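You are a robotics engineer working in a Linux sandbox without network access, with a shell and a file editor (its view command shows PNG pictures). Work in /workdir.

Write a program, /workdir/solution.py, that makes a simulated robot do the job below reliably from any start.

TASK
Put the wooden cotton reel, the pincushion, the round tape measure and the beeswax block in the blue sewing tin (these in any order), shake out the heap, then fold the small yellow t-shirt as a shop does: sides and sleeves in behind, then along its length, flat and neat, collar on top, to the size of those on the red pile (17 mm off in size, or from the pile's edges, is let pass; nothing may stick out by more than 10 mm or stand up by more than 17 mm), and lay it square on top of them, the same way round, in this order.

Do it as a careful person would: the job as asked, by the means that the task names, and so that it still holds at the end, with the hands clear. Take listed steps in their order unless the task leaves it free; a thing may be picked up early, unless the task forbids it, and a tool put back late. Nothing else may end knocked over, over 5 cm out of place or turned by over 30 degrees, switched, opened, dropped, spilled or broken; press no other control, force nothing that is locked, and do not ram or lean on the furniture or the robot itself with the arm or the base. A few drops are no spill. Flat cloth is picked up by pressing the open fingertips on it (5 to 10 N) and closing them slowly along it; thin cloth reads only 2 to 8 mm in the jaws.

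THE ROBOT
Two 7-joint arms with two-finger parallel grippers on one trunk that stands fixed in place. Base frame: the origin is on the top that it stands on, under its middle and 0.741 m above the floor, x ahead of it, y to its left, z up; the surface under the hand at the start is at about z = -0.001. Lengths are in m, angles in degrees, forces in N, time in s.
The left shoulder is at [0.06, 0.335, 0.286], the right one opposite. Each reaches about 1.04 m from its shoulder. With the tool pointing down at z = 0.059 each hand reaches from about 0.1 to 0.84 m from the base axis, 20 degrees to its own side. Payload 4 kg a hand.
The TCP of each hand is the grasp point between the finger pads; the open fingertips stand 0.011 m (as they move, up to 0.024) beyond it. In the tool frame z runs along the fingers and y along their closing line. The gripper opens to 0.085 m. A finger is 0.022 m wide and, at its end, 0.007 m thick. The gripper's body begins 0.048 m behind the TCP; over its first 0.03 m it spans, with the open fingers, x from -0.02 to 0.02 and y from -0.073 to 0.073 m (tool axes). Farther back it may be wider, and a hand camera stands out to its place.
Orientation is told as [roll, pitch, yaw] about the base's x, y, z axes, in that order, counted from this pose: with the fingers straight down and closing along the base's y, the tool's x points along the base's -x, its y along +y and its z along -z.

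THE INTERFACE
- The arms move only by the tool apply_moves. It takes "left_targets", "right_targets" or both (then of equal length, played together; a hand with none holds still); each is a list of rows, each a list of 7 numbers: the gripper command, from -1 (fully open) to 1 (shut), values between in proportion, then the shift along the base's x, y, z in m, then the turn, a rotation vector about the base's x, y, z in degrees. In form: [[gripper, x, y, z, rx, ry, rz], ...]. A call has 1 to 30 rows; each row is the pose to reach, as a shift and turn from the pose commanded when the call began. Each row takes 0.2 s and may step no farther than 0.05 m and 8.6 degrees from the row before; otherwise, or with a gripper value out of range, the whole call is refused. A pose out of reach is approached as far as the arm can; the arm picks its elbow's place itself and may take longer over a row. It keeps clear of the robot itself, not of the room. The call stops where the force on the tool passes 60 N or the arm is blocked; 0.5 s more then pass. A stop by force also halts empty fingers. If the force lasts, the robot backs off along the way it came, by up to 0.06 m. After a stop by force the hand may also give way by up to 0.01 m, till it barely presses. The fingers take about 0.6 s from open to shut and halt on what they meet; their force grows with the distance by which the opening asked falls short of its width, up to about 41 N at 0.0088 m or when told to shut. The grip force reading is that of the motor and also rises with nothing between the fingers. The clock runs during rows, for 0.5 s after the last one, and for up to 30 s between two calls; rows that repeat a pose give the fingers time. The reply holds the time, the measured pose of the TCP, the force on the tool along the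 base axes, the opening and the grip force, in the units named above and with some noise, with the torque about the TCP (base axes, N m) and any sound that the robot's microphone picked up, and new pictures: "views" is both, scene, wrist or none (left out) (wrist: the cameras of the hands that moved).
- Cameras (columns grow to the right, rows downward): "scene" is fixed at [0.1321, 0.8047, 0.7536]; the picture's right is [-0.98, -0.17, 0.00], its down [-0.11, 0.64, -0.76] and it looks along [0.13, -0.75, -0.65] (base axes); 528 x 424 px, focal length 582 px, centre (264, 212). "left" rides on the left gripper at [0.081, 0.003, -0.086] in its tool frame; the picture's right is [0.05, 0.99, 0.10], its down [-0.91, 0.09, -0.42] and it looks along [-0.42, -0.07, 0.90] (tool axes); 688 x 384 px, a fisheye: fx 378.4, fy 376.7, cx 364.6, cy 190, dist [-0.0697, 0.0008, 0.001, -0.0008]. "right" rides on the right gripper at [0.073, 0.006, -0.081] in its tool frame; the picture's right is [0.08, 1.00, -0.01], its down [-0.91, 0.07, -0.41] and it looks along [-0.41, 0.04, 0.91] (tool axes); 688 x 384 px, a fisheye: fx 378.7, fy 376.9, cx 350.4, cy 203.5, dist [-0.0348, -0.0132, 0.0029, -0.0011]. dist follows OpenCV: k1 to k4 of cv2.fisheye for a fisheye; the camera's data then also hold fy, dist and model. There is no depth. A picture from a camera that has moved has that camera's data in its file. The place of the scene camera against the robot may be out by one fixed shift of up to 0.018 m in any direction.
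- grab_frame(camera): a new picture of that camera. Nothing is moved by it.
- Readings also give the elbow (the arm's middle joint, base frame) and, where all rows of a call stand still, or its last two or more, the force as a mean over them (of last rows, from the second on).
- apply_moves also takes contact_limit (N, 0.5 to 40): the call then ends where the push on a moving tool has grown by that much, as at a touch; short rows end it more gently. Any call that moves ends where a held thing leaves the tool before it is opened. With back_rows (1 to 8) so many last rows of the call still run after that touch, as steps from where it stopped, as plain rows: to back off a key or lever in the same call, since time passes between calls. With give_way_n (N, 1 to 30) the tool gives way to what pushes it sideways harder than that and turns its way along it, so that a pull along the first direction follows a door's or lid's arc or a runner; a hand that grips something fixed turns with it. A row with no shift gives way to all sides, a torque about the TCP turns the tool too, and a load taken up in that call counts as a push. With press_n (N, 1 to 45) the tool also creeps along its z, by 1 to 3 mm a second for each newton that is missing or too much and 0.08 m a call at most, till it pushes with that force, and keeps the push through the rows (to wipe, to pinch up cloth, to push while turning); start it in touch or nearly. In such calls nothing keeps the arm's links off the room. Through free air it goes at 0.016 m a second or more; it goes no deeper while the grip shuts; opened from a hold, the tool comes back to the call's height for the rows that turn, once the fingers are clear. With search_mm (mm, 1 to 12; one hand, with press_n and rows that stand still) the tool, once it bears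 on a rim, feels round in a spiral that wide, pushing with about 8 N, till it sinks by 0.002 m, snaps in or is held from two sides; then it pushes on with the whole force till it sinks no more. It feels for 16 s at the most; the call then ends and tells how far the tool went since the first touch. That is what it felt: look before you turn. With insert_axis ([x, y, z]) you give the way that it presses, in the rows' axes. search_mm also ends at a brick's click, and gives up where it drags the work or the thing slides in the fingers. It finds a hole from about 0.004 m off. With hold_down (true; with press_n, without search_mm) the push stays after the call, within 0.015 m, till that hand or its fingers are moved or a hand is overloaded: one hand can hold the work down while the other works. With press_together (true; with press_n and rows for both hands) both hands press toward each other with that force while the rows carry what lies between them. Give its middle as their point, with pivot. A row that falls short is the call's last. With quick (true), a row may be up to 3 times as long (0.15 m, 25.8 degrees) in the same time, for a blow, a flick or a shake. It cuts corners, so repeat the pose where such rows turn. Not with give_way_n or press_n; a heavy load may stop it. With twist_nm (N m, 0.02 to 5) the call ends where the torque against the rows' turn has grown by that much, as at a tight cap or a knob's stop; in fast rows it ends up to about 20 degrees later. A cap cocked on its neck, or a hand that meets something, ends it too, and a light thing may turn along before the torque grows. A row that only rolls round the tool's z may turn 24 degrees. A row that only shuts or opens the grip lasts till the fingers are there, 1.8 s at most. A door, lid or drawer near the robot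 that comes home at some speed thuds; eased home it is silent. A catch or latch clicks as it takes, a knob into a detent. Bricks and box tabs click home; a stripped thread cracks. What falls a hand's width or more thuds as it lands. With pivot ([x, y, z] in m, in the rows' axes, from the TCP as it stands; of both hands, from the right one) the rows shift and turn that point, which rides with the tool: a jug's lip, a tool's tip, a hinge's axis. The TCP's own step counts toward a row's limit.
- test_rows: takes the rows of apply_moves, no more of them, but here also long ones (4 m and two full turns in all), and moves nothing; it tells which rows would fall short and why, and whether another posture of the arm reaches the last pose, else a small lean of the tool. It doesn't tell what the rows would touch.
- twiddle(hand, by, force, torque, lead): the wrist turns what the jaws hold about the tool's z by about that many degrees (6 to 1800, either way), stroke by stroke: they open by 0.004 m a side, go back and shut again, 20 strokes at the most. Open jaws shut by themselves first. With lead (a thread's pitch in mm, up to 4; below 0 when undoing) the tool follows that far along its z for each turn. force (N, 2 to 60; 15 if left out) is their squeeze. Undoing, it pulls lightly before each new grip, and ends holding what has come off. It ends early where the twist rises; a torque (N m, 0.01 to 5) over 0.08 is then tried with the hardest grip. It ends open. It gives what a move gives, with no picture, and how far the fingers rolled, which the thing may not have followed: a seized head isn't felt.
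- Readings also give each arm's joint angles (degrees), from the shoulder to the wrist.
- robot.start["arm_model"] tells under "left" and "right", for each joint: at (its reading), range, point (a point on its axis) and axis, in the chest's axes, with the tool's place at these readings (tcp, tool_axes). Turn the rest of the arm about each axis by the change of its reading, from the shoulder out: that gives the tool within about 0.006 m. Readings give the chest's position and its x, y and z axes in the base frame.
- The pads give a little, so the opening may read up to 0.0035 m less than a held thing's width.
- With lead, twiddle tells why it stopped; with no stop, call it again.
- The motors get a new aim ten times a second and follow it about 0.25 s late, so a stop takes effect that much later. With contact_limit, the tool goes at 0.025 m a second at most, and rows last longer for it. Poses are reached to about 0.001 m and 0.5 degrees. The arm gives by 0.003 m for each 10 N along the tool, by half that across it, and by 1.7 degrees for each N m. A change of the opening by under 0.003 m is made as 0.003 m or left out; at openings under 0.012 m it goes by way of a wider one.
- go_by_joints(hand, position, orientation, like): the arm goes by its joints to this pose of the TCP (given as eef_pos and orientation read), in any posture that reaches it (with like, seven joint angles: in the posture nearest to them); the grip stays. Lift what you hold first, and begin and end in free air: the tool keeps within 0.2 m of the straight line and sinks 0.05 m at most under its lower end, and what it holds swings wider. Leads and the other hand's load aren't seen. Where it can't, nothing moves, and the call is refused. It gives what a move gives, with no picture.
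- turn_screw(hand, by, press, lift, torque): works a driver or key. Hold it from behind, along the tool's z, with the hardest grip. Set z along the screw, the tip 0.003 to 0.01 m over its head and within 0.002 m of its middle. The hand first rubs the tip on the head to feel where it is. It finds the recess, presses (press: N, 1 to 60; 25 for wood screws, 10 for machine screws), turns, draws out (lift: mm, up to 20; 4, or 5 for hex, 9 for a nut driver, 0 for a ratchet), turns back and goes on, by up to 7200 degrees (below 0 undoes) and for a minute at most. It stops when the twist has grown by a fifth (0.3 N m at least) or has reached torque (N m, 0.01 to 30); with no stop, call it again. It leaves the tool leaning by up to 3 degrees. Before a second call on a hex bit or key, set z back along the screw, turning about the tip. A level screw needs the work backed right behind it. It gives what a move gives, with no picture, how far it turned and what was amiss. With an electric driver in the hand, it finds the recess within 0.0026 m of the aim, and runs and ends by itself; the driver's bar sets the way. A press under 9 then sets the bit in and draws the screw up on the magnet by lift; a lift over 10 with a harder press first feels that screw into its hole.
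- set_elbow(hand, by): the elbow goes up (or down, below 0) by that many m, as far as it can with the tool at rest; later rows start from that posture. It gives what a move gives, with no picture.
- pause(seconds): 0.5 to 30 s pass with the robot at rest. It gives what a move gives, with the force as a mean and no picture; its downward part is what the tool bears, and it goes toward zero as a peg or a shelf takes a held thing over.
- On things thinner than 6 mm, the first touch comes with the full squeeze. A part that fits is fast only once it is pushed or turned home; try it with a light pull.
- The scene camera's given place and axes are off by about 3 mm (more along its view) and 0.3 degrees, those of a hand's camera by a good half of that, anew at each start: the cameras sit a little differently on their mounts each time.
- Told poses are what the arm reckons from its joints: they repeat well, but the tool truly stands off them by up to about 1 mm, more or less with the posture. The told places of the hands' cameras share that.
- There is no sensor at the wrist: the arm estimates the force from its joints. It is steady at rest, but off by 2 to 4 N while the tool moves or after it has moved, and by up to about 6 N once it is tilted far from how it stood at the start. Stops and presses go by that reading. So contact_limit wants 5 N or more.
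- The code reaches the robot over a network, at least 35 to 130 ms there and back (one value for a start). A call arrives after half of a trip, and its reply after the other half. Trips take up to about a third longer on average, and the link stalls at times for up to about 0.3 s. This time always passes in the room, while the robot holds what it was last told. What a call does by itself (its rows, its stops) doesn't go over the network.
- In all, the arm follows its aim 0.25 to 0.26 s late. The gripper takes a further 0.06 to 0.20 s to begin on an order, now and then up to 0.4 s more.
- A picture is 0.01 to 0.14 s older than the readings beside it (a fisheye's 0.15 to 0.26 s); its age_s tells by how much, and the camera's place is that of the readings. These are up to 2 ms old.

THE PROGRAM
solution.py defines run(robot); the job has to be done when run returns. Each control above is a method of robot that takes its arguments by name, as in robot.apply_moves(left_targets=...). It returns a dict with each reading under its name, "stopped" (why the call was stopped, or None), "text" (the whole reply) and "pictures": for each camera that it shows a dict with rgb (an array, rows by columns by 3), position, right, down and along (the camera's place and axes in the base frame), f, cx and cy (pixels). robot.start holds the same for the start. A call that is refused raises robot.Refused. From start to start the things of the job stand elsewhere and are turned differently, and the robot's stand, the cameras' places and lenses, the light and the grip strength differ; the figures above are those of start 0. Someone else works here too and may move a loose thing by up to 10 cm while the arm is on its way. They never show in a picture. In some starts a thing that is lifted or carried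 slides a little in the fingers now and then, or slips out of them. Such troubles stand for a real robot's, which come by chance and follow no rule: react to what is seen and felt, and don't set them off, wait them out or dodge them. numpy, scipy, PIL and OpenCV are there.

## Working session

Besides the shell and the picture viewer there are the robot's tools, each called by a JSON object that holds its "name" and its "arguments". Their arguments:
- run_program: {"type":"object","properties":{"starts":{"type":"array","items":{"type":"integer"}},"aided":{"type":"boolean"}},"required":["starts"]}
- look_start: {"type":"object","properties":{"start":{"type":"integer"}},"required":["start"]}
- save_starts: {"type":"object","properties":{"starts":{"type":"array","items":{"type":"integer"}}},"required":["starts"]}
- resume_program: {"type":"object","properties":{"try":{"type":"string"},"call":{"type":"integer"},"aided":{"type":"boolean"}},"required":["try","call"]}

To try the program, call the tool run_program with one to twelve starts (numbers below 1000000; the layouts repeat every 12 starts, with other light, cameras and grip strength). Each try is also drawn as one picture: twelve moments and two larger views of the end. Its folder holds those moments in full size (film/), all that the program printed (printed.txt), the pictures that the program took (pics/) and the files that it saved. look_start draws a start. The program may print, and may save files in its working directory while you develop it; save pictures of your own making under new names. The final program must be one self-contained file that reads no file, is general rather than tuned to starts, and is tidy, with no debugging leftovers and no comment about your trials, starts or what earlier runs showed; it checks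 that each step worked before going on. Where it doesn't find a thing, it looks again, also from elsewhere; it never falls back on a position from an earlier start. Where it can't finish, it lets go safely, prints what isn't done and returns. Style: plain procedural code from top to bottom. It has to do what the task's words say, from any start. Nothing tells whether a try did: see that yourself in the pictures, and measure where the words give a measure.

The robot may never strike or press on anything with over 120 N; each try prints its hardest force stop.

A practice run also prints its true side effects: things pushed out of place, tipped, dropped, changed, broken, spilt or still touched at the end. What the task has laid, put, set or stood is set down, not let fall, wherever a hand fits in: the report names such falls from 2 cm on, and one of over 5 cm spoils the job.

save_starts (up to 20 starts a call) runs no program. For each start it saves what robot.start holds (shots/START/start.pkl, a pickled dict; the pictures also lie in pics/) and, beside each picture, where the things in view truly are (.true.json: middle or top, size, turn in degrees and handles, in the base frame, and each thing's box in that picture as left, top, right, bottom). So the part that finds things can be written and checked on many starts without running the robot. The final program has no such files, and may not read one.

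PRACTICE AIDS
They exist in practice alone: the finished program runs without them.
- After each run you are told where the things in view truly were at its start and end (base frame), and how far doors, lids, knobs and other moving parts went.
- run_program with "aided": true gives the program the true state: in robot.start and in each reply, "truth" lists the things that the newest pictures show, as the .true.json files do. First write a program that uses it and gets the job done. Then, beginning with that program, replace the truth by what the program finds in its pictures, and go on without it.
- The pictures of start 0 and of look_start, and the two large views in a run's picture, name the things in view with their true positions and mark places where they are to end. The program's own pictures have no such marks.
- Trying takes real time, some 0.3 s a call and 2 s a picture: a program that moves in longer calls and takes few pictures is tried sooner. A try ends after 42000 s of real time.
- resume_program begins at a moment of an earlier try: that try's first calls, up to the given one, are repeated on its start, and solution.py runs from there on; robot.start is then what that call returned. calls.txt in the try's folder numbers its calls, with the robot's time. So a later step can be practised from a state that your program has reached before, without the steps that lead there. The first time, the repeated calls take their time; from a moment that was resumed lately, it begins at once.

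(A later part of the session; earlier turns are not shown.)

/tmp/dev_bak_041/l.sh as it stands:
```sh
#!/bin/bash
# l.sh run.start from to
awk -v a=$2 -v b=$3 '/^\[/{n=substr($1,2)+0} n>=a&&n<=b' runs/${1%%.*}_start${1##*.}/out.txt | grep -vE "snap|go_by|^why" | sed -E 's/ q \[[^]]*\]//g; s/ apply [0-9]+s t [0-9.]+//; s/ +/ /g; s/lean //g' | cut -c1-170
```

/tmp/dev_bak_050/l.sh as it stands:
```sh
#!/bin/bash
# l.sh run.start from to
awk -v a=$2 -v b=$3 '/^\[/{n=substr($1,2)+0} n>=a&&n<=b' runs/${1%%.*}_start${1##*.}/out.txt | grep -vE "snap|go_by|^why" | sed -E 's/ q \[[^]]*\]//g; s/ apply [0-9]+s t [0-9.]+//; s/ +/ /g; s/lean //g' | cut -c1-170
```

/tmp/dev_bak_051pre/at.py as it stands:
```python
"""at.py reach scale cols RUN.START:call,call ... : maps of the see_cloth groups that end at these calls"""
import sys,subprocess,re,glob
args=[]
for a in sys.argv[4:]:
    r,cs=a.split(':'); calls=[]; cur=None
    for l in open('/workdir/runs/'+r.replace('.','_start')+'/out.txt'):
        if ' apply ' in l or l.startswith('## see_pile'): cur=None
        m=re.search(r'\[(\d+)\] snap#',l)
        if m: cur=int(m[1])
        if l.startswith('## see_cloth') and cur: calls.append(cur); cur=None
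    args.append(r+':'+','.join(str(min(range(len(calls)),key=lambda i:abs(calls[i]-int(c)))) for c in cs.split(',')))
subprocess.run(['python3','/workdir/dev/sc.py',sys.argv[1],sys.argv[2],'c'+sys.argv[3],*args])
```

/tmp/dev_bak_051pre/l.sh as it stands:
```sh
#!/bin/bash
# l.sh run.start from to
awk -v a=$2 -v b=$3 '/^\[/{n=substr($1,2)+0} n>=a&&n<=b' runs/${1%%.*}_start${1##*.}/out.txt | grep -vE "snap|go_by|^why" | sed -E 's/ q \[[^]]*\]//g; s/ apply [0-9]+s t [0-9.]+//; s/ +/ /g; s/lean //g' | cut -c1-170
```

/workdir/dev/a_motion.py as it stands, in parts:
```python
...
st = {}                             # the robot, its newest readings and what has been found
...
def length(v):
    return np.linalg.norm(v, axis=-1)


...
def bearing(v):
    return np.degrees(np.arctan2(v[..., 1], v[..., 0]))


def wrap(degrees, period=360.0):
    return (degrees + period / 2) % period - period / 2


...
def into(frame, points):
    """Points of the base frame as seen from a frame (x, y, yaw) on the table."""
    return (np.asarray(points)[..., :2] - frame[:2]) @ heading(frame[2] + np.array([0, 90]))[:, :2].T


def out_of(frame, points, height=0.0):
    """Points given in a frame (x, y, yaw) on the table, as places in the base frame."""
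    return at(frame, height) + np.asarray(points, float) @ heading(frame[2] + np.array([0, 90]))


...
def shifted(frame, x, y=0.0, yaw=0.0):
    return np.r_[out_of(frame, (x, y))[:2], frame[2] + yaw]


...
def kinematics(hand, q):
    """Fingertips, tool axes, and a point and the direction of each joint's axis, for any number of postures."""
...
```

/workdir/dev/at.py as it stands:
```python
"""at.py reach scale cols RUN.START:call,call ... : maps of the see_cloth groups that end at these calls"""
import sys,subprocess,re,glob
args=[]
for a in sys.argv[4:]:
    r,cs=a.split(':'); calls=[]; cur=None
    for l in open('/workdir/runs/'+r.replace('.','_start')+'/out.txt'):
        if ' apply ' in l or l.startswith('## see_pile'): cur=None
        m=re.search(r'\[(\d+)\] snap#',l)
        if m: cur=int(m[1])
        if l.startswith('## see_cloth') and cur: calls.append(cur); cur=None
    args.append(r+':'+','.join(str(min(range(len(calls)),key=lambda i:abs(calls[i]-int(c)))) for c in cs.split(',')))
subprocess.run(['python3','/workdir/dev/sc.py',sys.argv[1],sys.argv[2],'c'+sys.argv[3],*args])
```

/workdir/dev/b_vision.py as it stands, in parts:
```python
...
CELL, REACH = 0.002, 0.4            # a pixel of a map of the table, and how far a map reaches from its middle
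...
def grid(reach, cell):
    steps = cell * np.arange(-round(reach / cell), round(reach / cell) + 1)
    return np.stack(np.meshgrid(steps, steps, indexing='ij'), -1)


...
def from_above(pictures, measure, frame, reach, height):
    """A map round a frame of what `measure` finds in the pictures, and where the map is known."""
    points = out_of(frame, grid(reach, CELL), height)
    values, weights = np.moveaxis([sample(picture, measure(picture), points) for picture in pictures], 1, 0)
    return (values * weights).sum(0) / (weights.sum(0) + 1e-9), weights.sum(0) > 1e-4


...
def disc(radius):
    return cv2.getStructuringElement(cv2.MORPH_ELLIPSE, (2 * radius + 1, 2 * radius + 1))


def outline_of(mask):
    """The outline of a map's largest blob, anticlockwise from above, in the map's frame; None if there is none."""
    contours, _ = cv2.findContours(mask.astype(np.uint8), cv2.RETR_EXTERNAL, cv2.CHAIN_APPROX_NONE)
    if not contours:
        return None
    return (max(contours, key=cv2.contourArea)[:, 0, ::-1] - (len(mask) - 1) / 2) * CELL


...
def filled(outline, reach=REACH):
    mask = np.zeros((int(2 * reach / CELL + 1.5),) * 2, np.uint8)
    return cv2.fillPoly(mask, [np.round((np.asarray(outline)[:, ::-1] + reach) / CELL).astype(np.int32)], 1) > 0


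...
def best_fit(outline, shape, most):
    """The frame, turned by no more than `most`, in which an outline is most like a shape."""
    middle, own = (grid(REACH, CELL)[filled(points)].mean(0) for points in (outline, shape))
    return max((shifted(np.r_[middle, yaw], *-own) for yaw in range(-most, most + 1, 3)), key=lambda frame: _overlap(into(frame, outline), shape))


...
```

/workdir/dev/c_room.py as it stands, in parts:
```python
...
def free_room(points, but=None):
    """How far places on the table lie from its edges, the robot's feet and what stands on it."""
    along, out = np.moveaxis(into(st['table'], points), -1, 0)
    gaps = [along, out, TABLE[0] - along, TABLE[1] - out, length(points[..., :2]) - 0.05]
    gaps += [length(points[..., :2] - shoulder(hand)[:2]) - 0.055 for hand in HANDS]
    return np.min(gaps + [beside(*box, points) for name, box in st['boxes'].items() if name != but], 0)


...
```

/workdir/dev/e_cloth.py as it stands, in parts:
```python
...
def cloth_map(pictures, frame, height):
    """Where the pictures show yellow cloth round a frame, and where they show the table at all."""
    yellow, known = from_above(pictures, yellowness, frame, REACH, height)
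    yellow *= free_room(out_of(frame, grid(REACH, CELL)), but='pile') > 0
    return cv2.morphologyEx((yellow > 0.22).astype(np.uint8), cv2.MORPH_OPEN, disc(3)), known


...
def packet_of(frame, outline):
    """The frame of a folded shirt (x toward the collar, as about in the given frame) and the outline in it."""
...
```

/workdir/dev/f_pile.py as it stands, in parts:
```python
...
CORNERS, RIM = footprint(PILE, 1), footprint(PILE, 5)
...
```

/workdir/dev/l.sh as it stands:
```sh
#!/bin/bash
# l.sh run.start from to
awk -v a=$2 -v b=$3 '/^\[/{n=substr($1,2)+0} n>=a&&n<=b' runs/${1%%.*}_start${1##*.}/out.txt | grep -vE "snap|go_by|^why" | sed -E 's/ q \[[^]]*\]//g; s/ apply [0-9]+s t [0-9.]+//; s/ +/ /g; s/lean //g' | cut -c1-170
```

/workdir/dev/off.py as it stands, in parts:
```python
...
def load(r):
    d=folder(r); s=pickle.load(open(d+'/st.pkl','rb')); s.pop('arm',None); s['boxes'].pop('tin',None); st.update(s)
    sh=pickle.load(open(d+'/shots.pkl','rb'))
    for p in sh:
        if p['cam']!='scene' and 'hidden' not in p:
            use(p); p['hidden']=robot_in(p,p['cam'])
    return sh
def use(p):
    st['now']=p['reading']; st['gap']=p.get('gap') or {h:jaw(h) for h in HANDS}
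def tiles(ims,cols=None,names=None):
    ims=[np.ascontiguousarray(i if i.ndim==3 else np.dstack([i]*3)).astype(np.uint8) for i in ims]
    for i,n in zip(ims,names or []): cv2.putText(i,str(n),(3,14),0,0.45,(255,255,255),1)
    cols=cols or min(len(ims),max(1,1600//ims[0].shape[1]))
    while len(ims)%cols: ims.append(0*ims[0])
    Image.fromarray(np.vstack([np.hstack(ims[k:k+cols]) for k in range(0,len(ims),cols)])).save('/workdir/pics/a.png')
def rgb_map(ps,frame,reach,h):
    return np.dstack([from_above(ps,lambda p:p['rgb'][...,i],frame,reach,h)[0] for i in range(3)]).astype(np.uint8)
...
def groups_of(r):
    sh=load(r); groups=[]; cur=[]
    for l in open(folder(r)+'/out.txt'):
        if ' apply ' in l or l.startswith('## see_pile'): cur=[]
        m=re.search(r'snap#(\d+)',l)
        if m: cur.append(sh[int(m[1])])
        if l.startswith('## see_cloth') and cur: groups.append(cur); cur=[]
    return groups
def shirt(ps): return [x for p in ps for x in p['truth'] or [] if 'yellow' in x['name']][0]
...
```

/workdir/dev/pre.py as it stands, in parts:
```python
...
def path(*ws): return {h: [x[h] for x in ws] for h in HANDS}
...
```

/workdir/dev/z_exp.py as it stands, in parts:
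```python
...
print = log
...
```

View /workdir/pics/a.png

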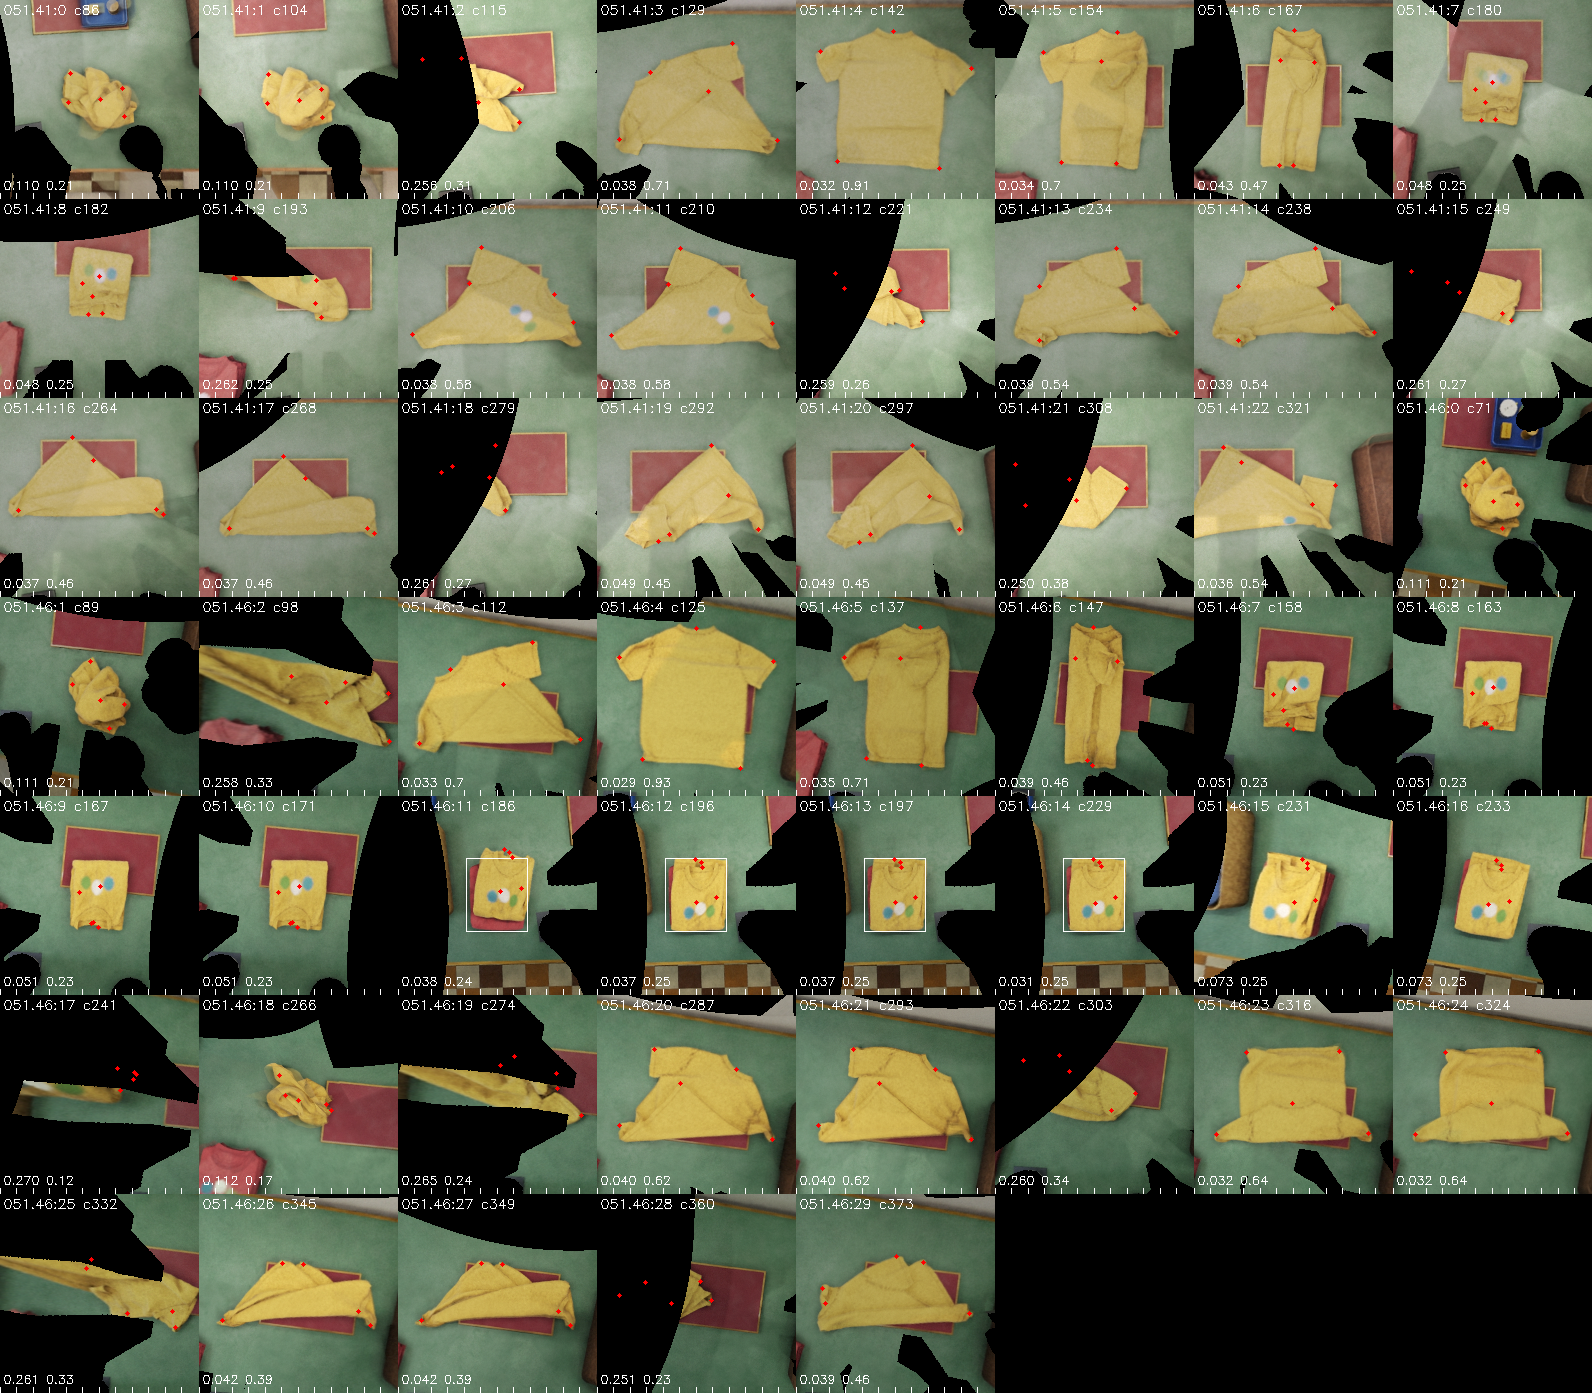

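```bash
cd /workdir; cat > dev/ln.py <<'E'
"""ln.py RUN.START...: measured length and true marks, from the measured fold edge, on the table and on the pile"""
exec(open('/workdir/dev/off.py').read())
f=lambda v:','.join(str(int(round(1000*x))) for x in np.ravel(v))
for r in sys.argv[1:]:
    gs=groups_of(r); res=[]; rows=[]
    for ps in gs:
        try: t=shirt(ps)
        except Exception: continue
        oc=np.array(t['own_corners']); cs=np.array(t['corners']); neck=np.array(t['neck'])
        if t['lies_open']>0.88 and not res: res.append(f"open neck-hem {f(length(neck-oc[:2].mean(0)))} hem {f(length(oc[0]-oc[1]))}")
        lv=ps[0].get('level',0)
        if not res or not 0.2<t['lies_open']<0.3 or lv<0.0115 or t['top_z']>0.1: continue
        use(ps[-1]); near=np.r_[t['centre'][:2],bearing(neck-t['centre'])]
        o=outline_of(cloth_map(ps,near,lv)[0]); rough=best_fit(o,CORNERS,36); pk,o=packet_of(shifted(near,*rough),into(rough,o))
        x0=o[:,0].min(); c=into(pk,cs); c=c[c[:,0].argsort()]
        rows.append((lv>0.045,f"[{ps[-1]['call']}] {f(np.ptp(o,axis=0))} fold {f(c[:2,0]-x0)} far {f(c[2:,0]-x0)} hem {f(into(pk,oc[:2])[:,0]-x0)} neck {f(into(pk,neck)[0]-x0)}"))
        if len(rows)>1 and rows[-2][0] and not rows[-1][0]: rows.pop(); break
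    tb=[s for on,s in rows if not on]; pl=[s for on,s in rows if on]
    print(r,*res,'| T',*tb[-1:],'| P',*pl[-1:])
E
python3 dev/ln.py 050.{24,25,26,27,29,30,33,34,35,40,55,56} 051.{36,37,38,39,52,42,67,104,45,46,47}
```

```text
050.24 open neck-hem 409 hem 310 | T [164] 226,196 fold 14,16 far 197,209 hem 194,172 neck 208 | P [231] 229,193 fold 14,17 far 212,216 hem 207,183 neck 218
050.25 open neck-hem 408 hem 314 | T [216] 239,179 fold 12,20 far 229,232 hem 184,189 neck 225 | P [262] 227,189 fold 19,23 far 219,220 hem 198,204 neck 221
050.26 open neck-hem 410 hem 302 | T [171] 223,186 fold 12,18 far 199,208 hem 201,170 neck 215 | P [258] 226,188 fold 5,14 far 200,214 hem 217,178 neck 215
050.27 open neck-hem 411 hem 314 | T [181] 214,181 fold 13,14 far 195,211 hem 207,182 neck 208 | P [258] 222,181 fold 12,14 far 208,218 hem 217,196 neck 213
050.29 open neck-hem 413 hem 310 | T [175] 233,178 fold 7,9 far 197,215 hem 199,180 neck 223 | P [220] 231,178 fold 17,18 far 218,230 hem 221,209 neck 213
050.30 open neck-hem 408 hem 309 | T [205] 213,196 fold 11,20 far 186,213 hem 206,188 neck 208 | P [308] 223,200 fold 18,20 far 221,224 hem 219,207 neck 211
050.33 open neck-hem 409 hem 302 | T [188] 246,192 fold 13,17 far 201,242 hem 173,164 neck 229 | P [231] 239,183 fold 16,19 far 226,234 hem 188,180 neck 240
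050.34 open neck-hem 413 hem 310 | T [177] 213,184 fold 5,10 far 197,201 hem 206,186 neck 202 | P [246] 220,184 fold 14,15 far 213,220 hem 219,208 neck 209
050.35 open neck-hem 415 hem 314 | T [239] 232,191 fold 10,16 far 216,216 hem 181,172 neck 223 | P [414] 230,183 fold 15,18 far 221,222 hem 196,185 neck 229
050.40 open neck-hem 412 hem 298 | T [255] 211,199 fold 9,23 far 198,200 hem 198,166 neck 175 | P [360] 229,194 fold 14,19 far 206,222 hem 204,173 neck 220
050.55 open neck-hem 407 hem 311 | T [227] 216,185 fold 7,9 far 195,202 hem 204,179 neck 196 | P [411] 233,185 fold 12,14 far 197,213 hem 217,197 neck 218
050.56 open neck-hem 415 hem 306 | T [176] 235,181 fold 8,13 far 206,222 hem 198,174 neck 219 | P [231] 229,179 fold 15,18 far 212,218 hem 214,192 neck 223
051.36 open neck-hem 416 hem 314 | T [178] 212,187 fold 11,18 far 207,213 hem 209,205 neck 199 | P
051.37 open neck-hem 408 hem 312 | T [188] 214,178 fold 15,20 far 211,212 hem 211,212 neck 194 | P [314] 231,180 fold 12,14 far 231,233 hem 228,231 neck 188
051.38 open neck-hem 407 hem 310 | T [226] 214,185 fold -1,6 far 195,199 hem 201,176 neck 192 | P [303] 220,187 fold 9,19 far 195,206 hem 221,197 neck 206
051.39 open neck-hem 410 hem 309 | T [435] 209,188 fold 5,11 far 204,205 hem 199,205 neck 192 | P [556] 235,188 fold 12,12 far 231,235 hem 229,233 neck 193
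051.52 open neck-hem 406 hem 300 | T [173] 218,188 fold 3,16 far 194,215 hem 195,181 neck 183 | P [205] 244,182 fold 11,19 far 228,245 hem 219,207 neck 189
051.42 open neck-hem 406 hem 292 | T [193] 225,173 fold 10,13 far 210,210 hem 210,194 neck 204 | P [270] 223,171 fold 10,20 far 212,226 hem 221,210 neck 208
051.67 open neck-hem 408 hem 311 | T [222] 227,196 fold 4,7 far 203,211 hem 194,181 neck 207 | P [386] 234,188 fold 13,18 far 201,217 hem 210,198 neck 219
051.104 open neck-hem 411 hem 312 | T [202] 222,178 fold 9,11 far 202,203 hem 198,185 neck 202 | P [294] 223,173 fold 18,19 far 216,224 hem 216,209 neck 206
051.45 open neck-hem 400 hem 301 | T [180] 220,183 fold 7,13 far 196,204 hem 207,186 neck 204 | P [264] 228,175 fold 15,17 far 224,226 hem 225,211 neck 206
051.46 open neck-hem 411 hem 298 | T [171] 212,176 fold 3,10 far 202,207 hem 206,193 neck 196 | P [229] 225,172 fold 3,11 far 219,221 hem 219,210 neck 197
051.47 open neck-hem 412 hem 311 | T [216] 219,189 fold 10,14 far 199,216 hem 218,190 neck 196 | P [327] 233,188 fold 8,11 far 208,227 hem 229,200 neck 195
```

```bash
cd /workdir; dev/l.sh 051.36 178 192 | cut -c1-260; python3 dev/at.py 0.3 0.85 6 051.36:178,192,218,340 051.38:112,125 051.39:112,125,140,207,222,258,275,300 051.67:420,445,470,500
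```

```text
## see_cloth call 178 
## overlap 0.92
## see_packet call 178 (array([ 0.244, -0.288]), -165, array([0.212, 0.186]))
[179] +3.5 cpu 2.4 | l [0.009 0.551 0.345] 18 gap 0.04 F [1.1, 1.3, -2.4]
[181] +1.0 | l [0.383 0.218 0.059] 0 gap 0.04 F [1.3, 1.1, -1.2]
[182] +2.2 | l [0.383 0.219 0.016] 0 gap 0.04 F [2.7, 1.0, -1.7]
[183] +3.1 | l [0.365 0.217 0.009] 0 gap 0.0012 F [3.8, 0.5, 9.4]
[184] +5.8 | l [0.462 0.503 0.025] 0 gap 0.0 F [1.7, 1.1, -2.9]
 !! stopped in row 25 (left hand): the held thing left the tool; the commanded pose is now the measured one
Trouble with folding the shirt onto the pile: the cloth left a hand
[185] +1.2 | l [0.462 0.503 0.025] 0 gap 0.0348 F [1.7, 1.2, -2.8]
[186] +1.5 | l [0.462 0.503 0.146] 0 gap 0.0348 F [1.6, 1.2, -2.1]
## see_cloth call 192 
```

View /workdir/pics/a.png

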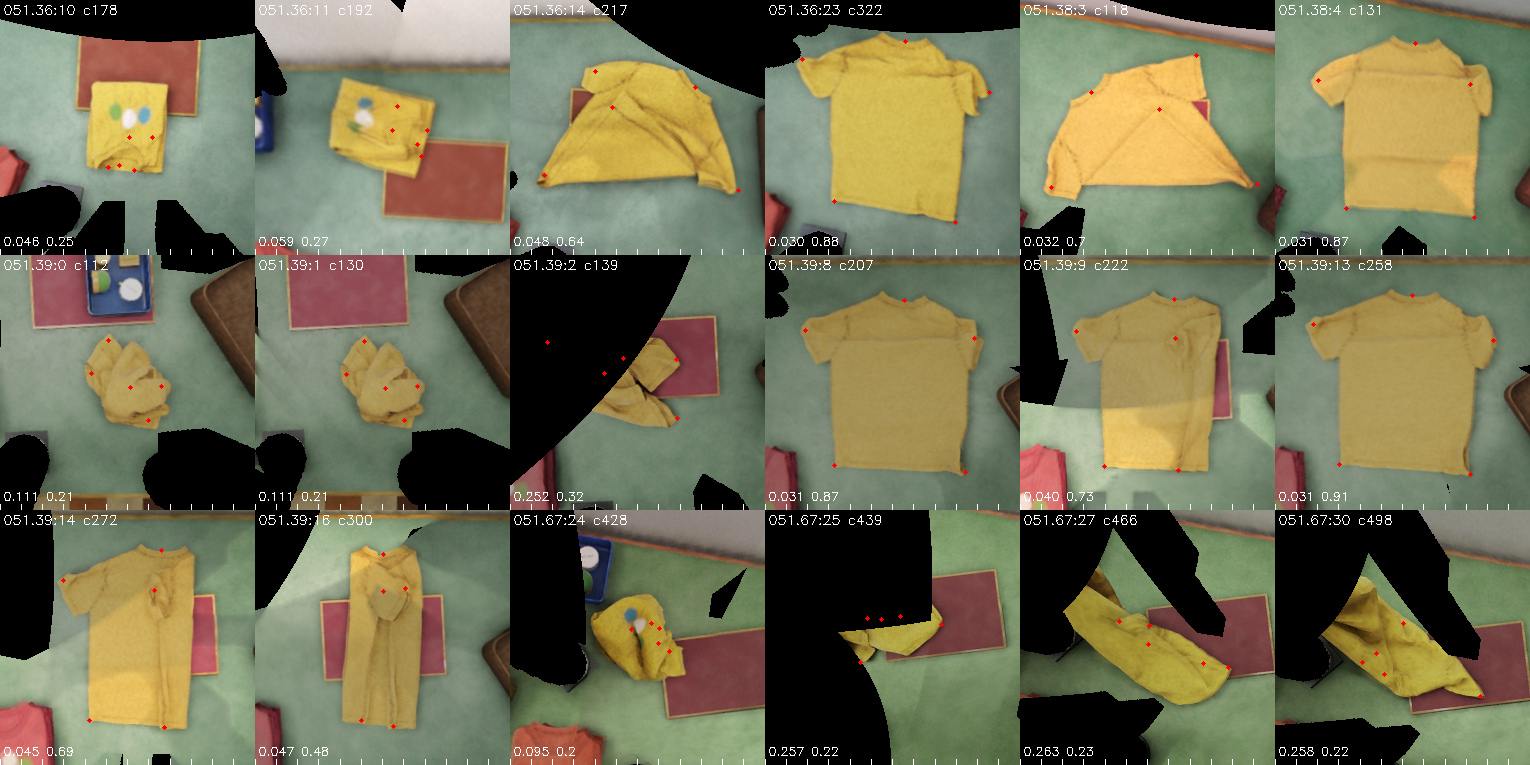

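```bash
cd /workdir; cat > dev/sl.py <<'E'
"""sl.py RUN...: shoulder grips against how the sleeves end"""
exec(open('/workdir/dev/off.py').read())
f=lambda v:','.join(str(int(round(1000*x))) for x in np.ravel(v))
for run in sys.argv[1:]:
  for d in sorted(glob.glob(f'/workdir/runs/{run}_*')):
    r=os.path.basename(d).replace('_start','.')
    try: gs=groups_of(r)
    except Exception: continue
    lines=open(d+'/out.txt').read().split('\n')
    for a,b in zip(gs,gs[1:]):
        try: ta,tb=shirt(a),shirt(b)
        except Exception: continue
        if not(0.6<ta['lies_open']<0.78 and tb['lies_open']>0.78): continue
        rows=[]
        for l in lines:
            m=re.match(r'\[(\d+)\] apply',l)
            if m and a[-1]['call']<int(m[1])<b[0]['call']:
                h=re.findall(r'\| ([lr]) \[([^\]]*)\] lean (\d+) gap ([\d.]+) F \[[^\]]*\] q \[([^\]]*)\]',l)
                if len(h)==2 and all(float(x[3])<0.017 for x in h): rows.append({x[0]:(np.array(x[1].split(),float),int(x[2]),float(x[3]),np.array(x[4].split(','),float)) for x in h})
        if len(rows)<2: continue
        oa,ob=np.array(ta['own_corners']),np.array(tb['own_corners']); neck=np.array(tb['neck']); fr=np.r_[neck[:2],bearing(neck-ob[:2].mean(0))]
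        s=f"{r:8s} open {tb['lies_open']:.2f}"
        for h,k in (('l',2),('r',3)):
            hand='left' if h=='l' else 'right'; ax0=kinematics(hand,rows[0][h][3])[1]; ax=kinematics(hand,rows[-1][h][3])[1]
            s+=f" | {h} grip {f(length((rows[0][h][0]-oa[k])[:2]))} gap {f(rows[0][h][2])} yaw {wrap(bearing(ax0[:,1])-bearing(oa[k]-np.array(ta['neck']))-90,180):.0f} lean {np.degrees(np.arcsin(into(np.r_[0,0,fr[2]],ax[:,2]))).round().astype(int)} hand {f(into(fr,rows[-1][h][0]))} tip {f(into(fr,ob[k]))}"
        print(s)
E
python3 dev/sl.py 045 046 047 050 051 | cut -c1-200
```

```text
050.24   open 0.90 | l grip 45 gap 3 yaw 9 lean [0 0] hand -72,177 tip -77,216 | r grip 111 gap 3 yaw -4 lean [-1  0] hand -54,-140 tip -88,-194
050.25   open 0.91 | l grip 56 gap 3 yaw 17 lean [-1  0] hand -69,186 tip -72,234 | r grip 111 gap 2 yaw -29 lean [0 0] hand -54,-128 tip -87,-164
050.26   open 0.92 | l grip 55 gap 2 yaw 6 lean [0 0] hand -57,177 tip -97,223 | r grip 110 gap 3 yaw -5 lean [0 1] hand -61,-139 tip -111,-180
050.27   open 0.94 | l grip 66 gap 2 yaw 14 lean [0 0] hand -55,168 tip -98,229 | r grip 103 gap 3 yaw -8 lean [ 0 -1] hand -55,-150 tip -97,-216
050.29   open 0.93 | l grip 52 gap 2 yaw 22 lean [-1  0] hand -71,176 tip -78,232 | r grip 107 gap 2 yaw -2 lean [-1  0] hand -53,-141 tip -96,-237
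050.29   open 0.92 | l grip 48 gap 2 yaw 15 lean [0 0] hand -63,188 tip -68,236 | r grip 114 gap 3 yaw -6 lean [-1 -1] hand -54,-129 tip -111,-206
050.30   open 0.92 | l grip 61 gap 2 yaw 25 lean [-1  0] hand -73,172 tip -102,222 | r grip 108 gap 2 yaw -4 lean [0 0] hand -47,-143 tip -94,-235
050.30   open 0.95 | l grip 57 gap 2 yaw 15 lean [-1  0] hand -70,171 tip -87,226 | r grip 107 gap 2 yaw -4 lean [0 0] hand -44,-144 tip -92,-236
050.33   open 0.93 | l grip 65 gap 3 yaw 9 lean [0 0] hand -58,166 tip -93,235 | r grip 96 gap 3 yaw -28 lean [0 0] hand -65,-152 tip -109,-181
050.33   open 0.92 | l grip 57 gap 2 yaw 5 lean [0 0] hand -46,184 tip -75,233 | r grip 103 gap 2 yaw -29 lean [-1  0] hand -55,-133 tip -83,-181
050.34   open 0.94 | l grip 66 gap 4 yaw 16 lean [0 0] hand -61,175 tip -78,241 | r grip 107 gap 2 yaw -27 lean [0 0] hand -61,-141 tip -89,-236
050.35   open 0.95 | l grip 51 gap 2 yaw 20 lean [ 0 -1] hand -65,189 tip -86,236 | r grip 113 gap 2 yaw -3 lean [0 0] hand -51,-129 tip -87,-232
050.40   open 0.94 | l grip 71 gap 2 yaw 8 lean [0 1] hand -60,172 tip -85,239 | r grip 102 gap 3 yaw 20 lean [ 0 -1] hand -52,-147 tip -102,-235
050.40   open 0.94 | l grip 43 gap 2 yaw 16 lean [0 0] hand -59,180 tip -83,237 | r grip 109 gap 3 yaw 19 lean [0 0] hand -50,-140 tip -97,-239
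050.55   open 0.92 | l grip 65 gap 2 yaw 54 lean [29 18] hand -60,159 tip -73,216 | r grip 101 gap 2 yaw -3 lean [0 1] hand -51,-158 tip -89,-242
050.56   open 0.94 | l grip 54 gap 2 yaw 10 lean [1 0] hand -58,172 tip -75,224 | r grip 102 gap 2 yaw -4 lean [0 0] hand -46,-146 tip -89,-237
051.104  open 0.94 | l grip 59 gap 3 yaw 16 lean [0 0] hand -63,166 tip -91,216 | r grip 103 gap 2 yaw -5 lean [-1 -1] hand -46,-151 tip -89,-236
051.36   open 0.95 | l grip 61 gap 3 yaw 9 lean [0 0] hand -63,175 tip -79,228 | r grip 116 gap 4 yaw -3 lean [0 0] hand -48,-143 tip -91,-186
051.36   open 0.88 | l grip 50 gap 3 yaw 8 lean [-1  0] hand -60,190 tip -58,238 | r grip 113 gap 3 yaw -2 lean [-1  1] hand -44,-128 tip -109,-206
051.37   open 0.90 | l grip 57 gap 3 yaw 13 lean [-1  0] hand -80,182 tip -90,226 | r grip 108 gap 2 yaw -27 lean [0 0] hand -55,-132 tip -80,-165
051.38   open 0.87 | l grip 60 gap 3 yaw 20 lean [0 0] hand -64,190 tip -95,227 | r grip 117 gap 2 yaw -34 lean [-1  0] hand -55,-126 tip -94,-133
051.38   open 0.90 | l grip 48 gap 2 yaw 7 lean [0 0] hand -57,188 tip -78,235 | r grip 112 gap 2 yaw -25 lean [0 0] hand -60,-130 tip -99,-201
051.39   open 0.86 | l grip 49 gap 3 yaw 17 lean [0 0] hand -61,178 tip -83,221 | r grip 112 gap 3 yaw -3 lean [0 0] hand -40,-139 tip -75,-168
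051.39   open 0.87 | l grip 55 gap 3 yaw 4 lean [0 0] hand -55,186 tip -79,231 | r grip 116 gap 3 yaw -4 lean [0 0] hand -47,-131 tip -86,-167
051.39   open 0.91 | l grip 49 gap 3 yaw 2 lean [0 0] hand -68,185 tip -77,229 | r grip 116 gap 3 yaw -1 lean [-1  0] hand -56,-133 tip -98,-195
051.39   open 0.94 | l grip 59 gap 3 yaw 13 lean [0 1] hand -70,180 tip -87,233 | r grip 105 gap 4 yaw -6 lean [0 0] hand -61,-136 tip -82,-209
051.41   open 0.91 | l grip 43 gap 2 yaw 22 lean [0 0] hand -70,177 tip -68,221 | r grip 110 gap 3 yaw -4 lean [0 0] hand -56,-142 tip -100,-241
051.42   open 0.91 | l grip 43 gap 3 yaw 21 lean [0 1] hand -76,171 tip -72,230 | r grip 106 gap 2 yaw -3 lean [-1  0] hand -48,-144 tip -107,-221
051.45   open 0.89 | l grip 49 gap 3 yaw 14 lean [0 0] hand -70,179 tip -92,212 | r grip 111 gap 2 yaw -29 lean [-1  0] hand -54,-138 tip -101,-231
051.46   open 0.93 | l grip 68 gap 3 yaw 22 lean [0 0] hand -69,174 tip -96,227 | r grip 110 gap 2 yaw -8 lean [-1  0] hand -58,-145 tip -91,-239
051.47   open 0.94 | l grip 54 gap 2 yaw 13 lean [0 8] hand -62,180 tip -81,230 | r grip 106 gap 2 yaw -1 lean [0 0] hand -56,-137 tip -95,-236
051.52   open 0.91 | l grip 74 gap 3 yaw 14 lean [0 1] hand -47,159 tip -102,193 | r grip 94 gap 3 yaw 18 lean [0 0] hand -52,-161 tip -98,-238
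051.67   open 0.93 | l grip 72 gap 2 yaw 36 lean [ 7 14] hand -58,168 tip -59,220 | r grip 100 gap 2 yaw -9 lean [-1  0] hand -44,-150 tip -92,-238
```

```bash
cd /workdir; grep -n "Trouble with filling" -B14 runs/051_start39/out.txt | cut -c1-150; python3 - <<'E'
exec(open('/workdir/dev/off.py').read())
gs=groups_of('051.41'); ps=gs[7]; use(ps[-1]); near=np.r_[ps[0]['mid'][:2],st['place'][2]]; ims=[]
print(len(ps),ps[0]['level'])
for p in ps+[None]:
    q=[p] if p else ps
    y=from_above(q,yellowness,near,0.2,ps[0]['level'])[0]
    ims+= [cv2.resize(rgb_map(q,near,0.2,ps[0]['level']),None,fx=2,fy=2), cv2.resize(np.dstack([np.clip(y*500,0,255),(y>0.22)*150,0*y]),None,fx=2,fy=2)]
    print(np.percentile(y[y>0.15],[10,50,90]))
sh=load('051.39')
tiles(ims,4)
E
```

```text
71-[65] snap#17 right  top 0.11 open 0.21 own [[0.209, 0.006, 0.0], [0.208, 0.08, 0.0], [0.321, 0.125, 0.0], [0.13, 0.04, 0.0]] neck [0.246, 0.17, 0.0
72-[66] go_by 1s t 145.7 +2.3 | r [0.253 0.137 0.318] lean 41 gap 0.0851 F [0.0, 3.1, 0.6] q [91, 20, -3, 91, 45, 72, -79]
73-[67] snap#18 right  top 0.11 open 0.21 own [[0.209, 0.006, 0.0], [0.208, 0.08, 0.0], [0.321, 0.125, 0.0], [0.13, 0.04, 0.0]] neck [0.246, 0.17, 0.0
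74-[68] go_by 2s t 149.4 +3.7 | r [0.19  0.124 0.342] lean 31 gap 0.0851 F [0.6, 2.6, -1.8] q [94, 10, 1, 93, 31, 67, -134]
75-[69] go_by 1s t 150.4 +1.0 | r [0.234 0.084 0.332] lean 31 gap 0.0851 F [-0.2, 3.9, -0.3] q [88, 9, 0, 96, 32, 68, -139]
76-[70] snap#19 right  top 0.11 open 0.21 own [[0.209, 0.006, 0.0], [0.208, 0.08, 0.0], [0.321, 0.125, 0.0], [0.13, 0.04, 0.0]] neck [0.246, 0.17, 0.0
77-[71] go_by 7s t 161.6 +11.2 | r [ 0.317 -0.005  0.413] lean 37 gap 0.0851 F [0.1, 2.0, -0.5] q [32, -6, 4, 101, -33, 67, 66]
78-[72] snap#20 right  top 0.11 open 0.21 own [[0.209, 0.006, 0.0], [0.208, 0.08, 0.0], [0.321, 0.125, 0.0], [0.13, 0.04, 0.0]] neck [0.246, 0.17, 0.0
79-[73] go_by 2s t 164.2 +2.6 cpu 0.6 | r [ 0.429 -0.047  0.416] lean 35 gap 0.0851 F [-1.3, 1.7, -3.2] q [26, 2, 8, 92, -31, 68, 43]
80-[74] snap#21 right  top 0.11 open 0.21 own [[0.209, 0.006, 0.0], [0.208, 0.08, 0.0], [0.321, 0.125, 0.0], [0.13, 0.04, 0.0]] neck [0.246, 0.17, 0.0
81-[75] go_by 2s t 168.0 +3.8 | r [ 0.361 -0.041  0.429] lean 31 gap 0.0851 F [2.0, 1.9, -2.7] q [30, -5, 4, 94, -23, 70, 100]
82-[76] snap#22 right  top 0.11 open 0.21 own [[0.209, 0.006, 0.0], [0.208, 0.08, 0.0], [0.321, 0.125, 0.0], [0.13, 0.04, 0.0]] neck [0.246, 0.17, 0.0
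83-[77] go_by 5s t 176.7 +8.7 | r [ 0.329 -0.061  0.425] lean 16 gap 0.0851 F [0.9, 1.9, -1.7] q [42, -2, -8, 85, 6, 82, -55]
84-[78] snap#23 right  top 0.11 open 0.21 own [[0.209, 0.006, 0.0], [0.208, 0.08, 0.0], [0.321, 0.125, 0.0], [0.13, 0.04, 0.0]] neck [0.246, 0.17, 0.0
85:Trouble with filling the tin: not to be seen: pincushion
2 0.012
[0.205 0.278 0.333]
[0.192 0.289 0.327]
[0.199 0.281 0.325]
```

View /workdir/pics/a.png

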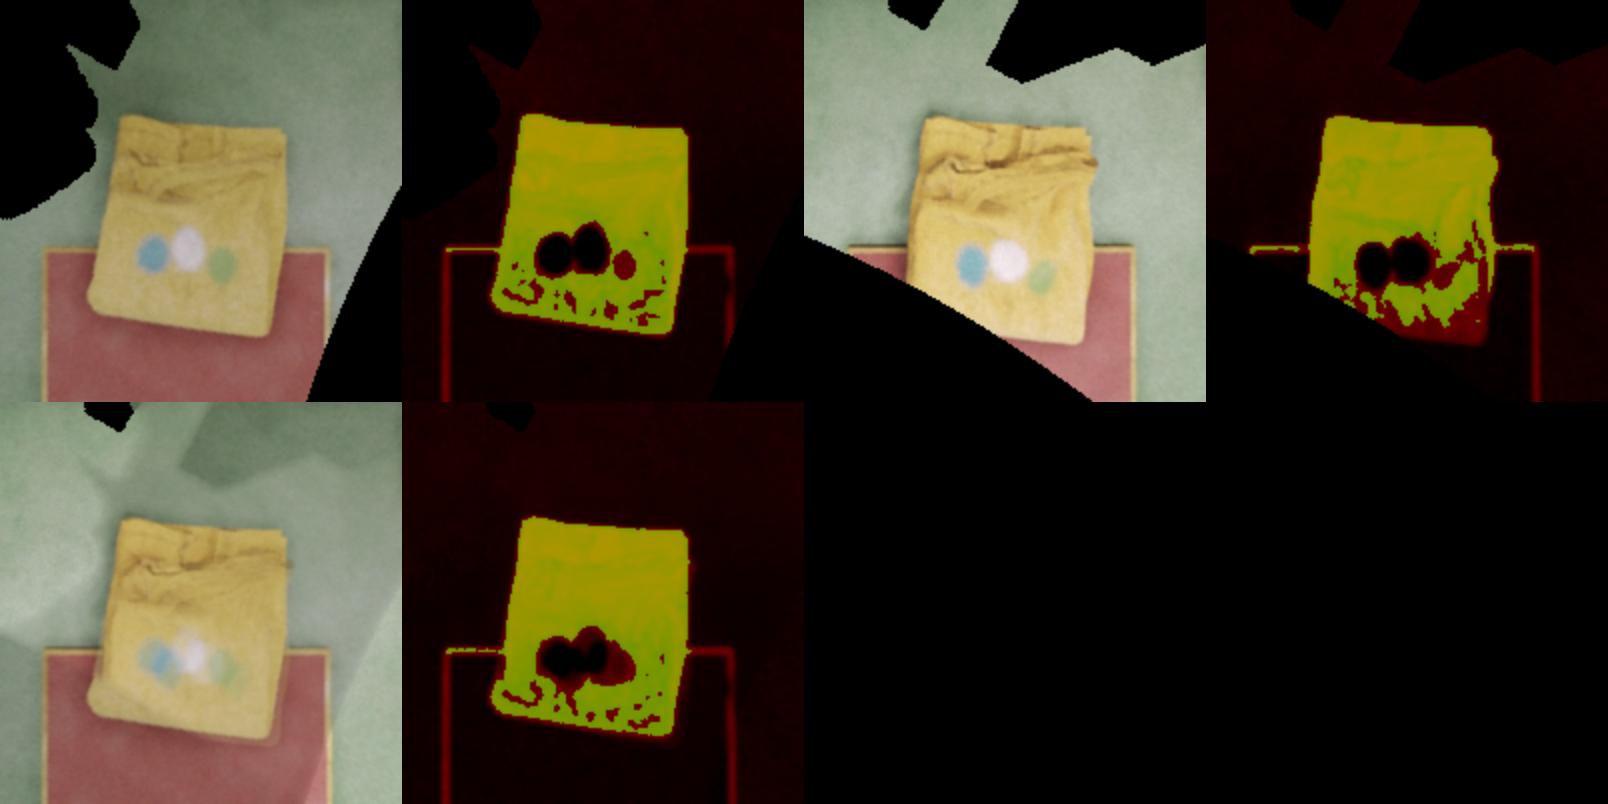

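```bash
cd /workdir; cat > /tmp/ys.py <<'E'
exec(open('/workdir/dev/off.py').read())
seen=set()
for d in sorted(glob.glob('/workdir/runs/0[345]*_start*'))[::-1]:
    r=os.path.basename(d).replace('_start','.'); n=r.split('.')[1]
    if n in seen or not n.isdigit(): continue
    try: gs=groups_of(r)
    except Exception: continue
    if len(gs)<5: continue
    seen.add(n); rows=[]
    for ps in gs[:14]:
        use(ps[-1]); fr=np.r_[ps[0]['mid'][:2],0]
        y,k=from_above(ps,yellowness,fr,REACH,ps[0]['level']); k&=free_room(out_of(fr,grid(REACH,CELL)),but='pile')>0
        m=cv2.morphologyEx(((y>0.18)&k).astype(np.uint8),cv2.MORPH_OPEN,disc(3)); o=outline_of(m)
        if o is None: continue
        ins=cv2.erode(m*filled(o),disc(4))>0; bg=k&(cv2.dilate(filled(o).astype(np.uint8),disc(8))==0)
        yo=cv2.morphologyEx(y*k,cv2.MORPH_OPEN,disc(3))
        if ins.sum()<100: continue
        rows.append([np.percentile(y[ins],2),np.median(y[ins]),np.median(y[bg]),np.percentile(yo[bg],98)])
    rows=np.array(rows); print(r,'shirt p2 %.2f med %.2f-%.2f ratio %.2f | bg med %.2f..%.2f p98 %.2f ratio %.2f'%(rows[:,0].min(),rows[:,1].min(),rows[:,1].max(),(rows[:,0]/rows[:,1]).min(),rows[:,2].min(),rows[:,2].max(),rows[:,3].max(),(rows[:,3]/rows[:,1]).max()))
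E
time python3 /tmp/ys.py | sort -k4 -n
```

```text
050.35 shirt p2 0.19 med 0.23-0.53 ratio 0.75 | bg med -0.03..-0.01 p98 0.51 ratio 2.21
051.36 shirt p2 0.19 med 0.21-0.42 ratio 0.73 | bg med -0.03..-0.01 p98 0.18 ratio 0.90
050.26 shirt p2 0.20 med 0.24-0.56 ratio 0.59 | bg med -0.02..0.02 p98 0.32 ratio 1.15
050.33 shirt p2 0.20 med 0.23-0.50 ratio 0.81 | bg med -0.03..0.02 p98 0.24 ratio 0.93
051.39 shirt p2 0.20 med 0.27-0.33 ratio 0.74 | bg med 0.01..0.06 p98 0.20 ratio 0.70
051.67 shirt p2 0.20 med 0.22-0.46 ratio 0.66 | bg med 0.10..0.12 p98 0.24 ratio 0.84
050.27 shirt p2 0.21 med 0.23-0.51 ratio 0.87 | bg med 0.07..0.11 p98 0.24 ratio 0.79
051.41 shirt p2 0.21 med 0.27-0.32 ratio 0.71 | bg med 0.04..0.05 p98 0.16 ratio 0.55
051.46 shirt p2 0.21 med 0.25-0.39 ratio 0.70 | bg med -0.02..-0.01 p98 0.23 ratio 0.63
050.24 shirt p2 0.22 med 0.32-0.43 ratio 0.69 | bg med -0.09..-0.04 p98 0.26 ratio 0.81
050.29 shirt p2 0.22 med 0.26-0.45 ratio 0.74 | bg med -0.01..0.02 p98 0.23 ratio 0.82
051.104 shirt p2 0.22 med 0.29-0.58 ratio 0.63 | bg med 0.04..0.06 p98 0.21 ratio 0.57
050.56 shirt p2 0.23 med 0.26-0.39 ratio 0.73 | bg med 0.02..0.05 p98 0.28 ratio 0.83
051.42 shirt p2 0.23 med 0.40-0.49 ratio 0.50 | bg med 0.03..0.05 p98 0.23 ratio 0.48
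050.30 shirt p2 0.24 med 0.32-0.37 ratio 0.71 | bg med -0.09..-0.07 p98 0.30 ratio 0.80
051.37 shirt p2 0.26 med 0.36-0.40 ratio 0.71 | bg med 0.04..0.10 p98 0.27 ratio 0.73
051.38 shirt p2 0.26 med 0.32-0.42 ratio 0.81 | bg med -0.02..0.03 p98 0.20 ratio 0.61
050.34 shirt p2 0.28 med 0.37-0.43 ratio 0.73 | bg med 0.04..0.09 p98 0.17 ratio 0.45
050.55 shirt p2 0.29 med 0.45-0.50 ratio 0.60 | bg med 0.06..0.13 p98 0.21 ratio 0.43
051.45 shirt p2 0.29 med 0.37-0.44 ratio 0.68 | bg med 0.02..0.05 p98 0.29 ratio 0.65
050.25 shirt p2 0.30 med 0.36-0.52 ratio 0.74 | bg med 0.02..0.06 p98 0.31 ratio 0.86
051.47 shirt p2 0.30 med 0.45-0.53 ratio 0.57 | bg med -0.04..0.03 p98 0.20 ratio 0.40
051.52 shirt p2 0.30 med 0.39-0.44 ratio 0.75 | bg med 0.00..0.02 p98 0.30 ratio 0.70
050.40 shirt p2 0.36 med 0.45-0.52 ratio 0.77 | bg med 0.05..0.07 p98 0.24 ratio 0.51Traceback (most recent call last):
  File "/tmp/ys.py", line 11, in <module>
    use(ps[-1]); fr=np.r_[ps[0]['mid'][:2],0]
                          ~~~~~^^^^^^^
KeyError: 'mid'

real	0m24.169s
user	0m23.702s
sys	0m1.261s
```

```bash
cd /workdir; cat > /tmp/ys2.py <<'E'
exec(open('/workdir/dev/off.py').read())
items=[]
for d in sorted(glob.glob('/workdir/runs/05*_start*')):
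    r=os.path.basename(d).replace('_start','.'); gs=groups_of(r); rows=[]
    for i,ps in enumerate(gs[:14]):
        use(ps[-1]); fr=np.r_[ps[0]['mid'][:2],0]
        y,k=from_above(ps,yellowness,fr,REACH,ps[0]['level']); k&=free_room(out_of(fr,grid(REACH,CELL)),but='pile')>0
        m=cv2.morphologyEx(((y>0.18)&k).astype(np.uint8),cv2.MORPH_OPEN,disc(3)); o=outline_of(m)
        if o is None: continue
        ins=cv2.erode(m*filled(o),disc(4))>0
        if ins.sum()<100: continue
        y=y*k; im=np.hstack([rgb_map(ps,fr,REACH,ps[0]['level']),np.dstack([(y>0.15)*255,(y>0.18)*255,(y>0.22)*255]).astype(np.uint8)])[::2,::2]
        rows.append((np.percentile(y[ins],20),f'{r}:{i} {np.median(y[ins]):.2f}',im))
    items+=sorted(rows,key=lambda x:x[0])[:2]
items=sorted(items,key=lambda x:x[0])[:24]
tiles([i[2] for i in items],4,[i[1] for i in items])
E
python3 /tmp/ys2.py
```

```text
(no output)
```

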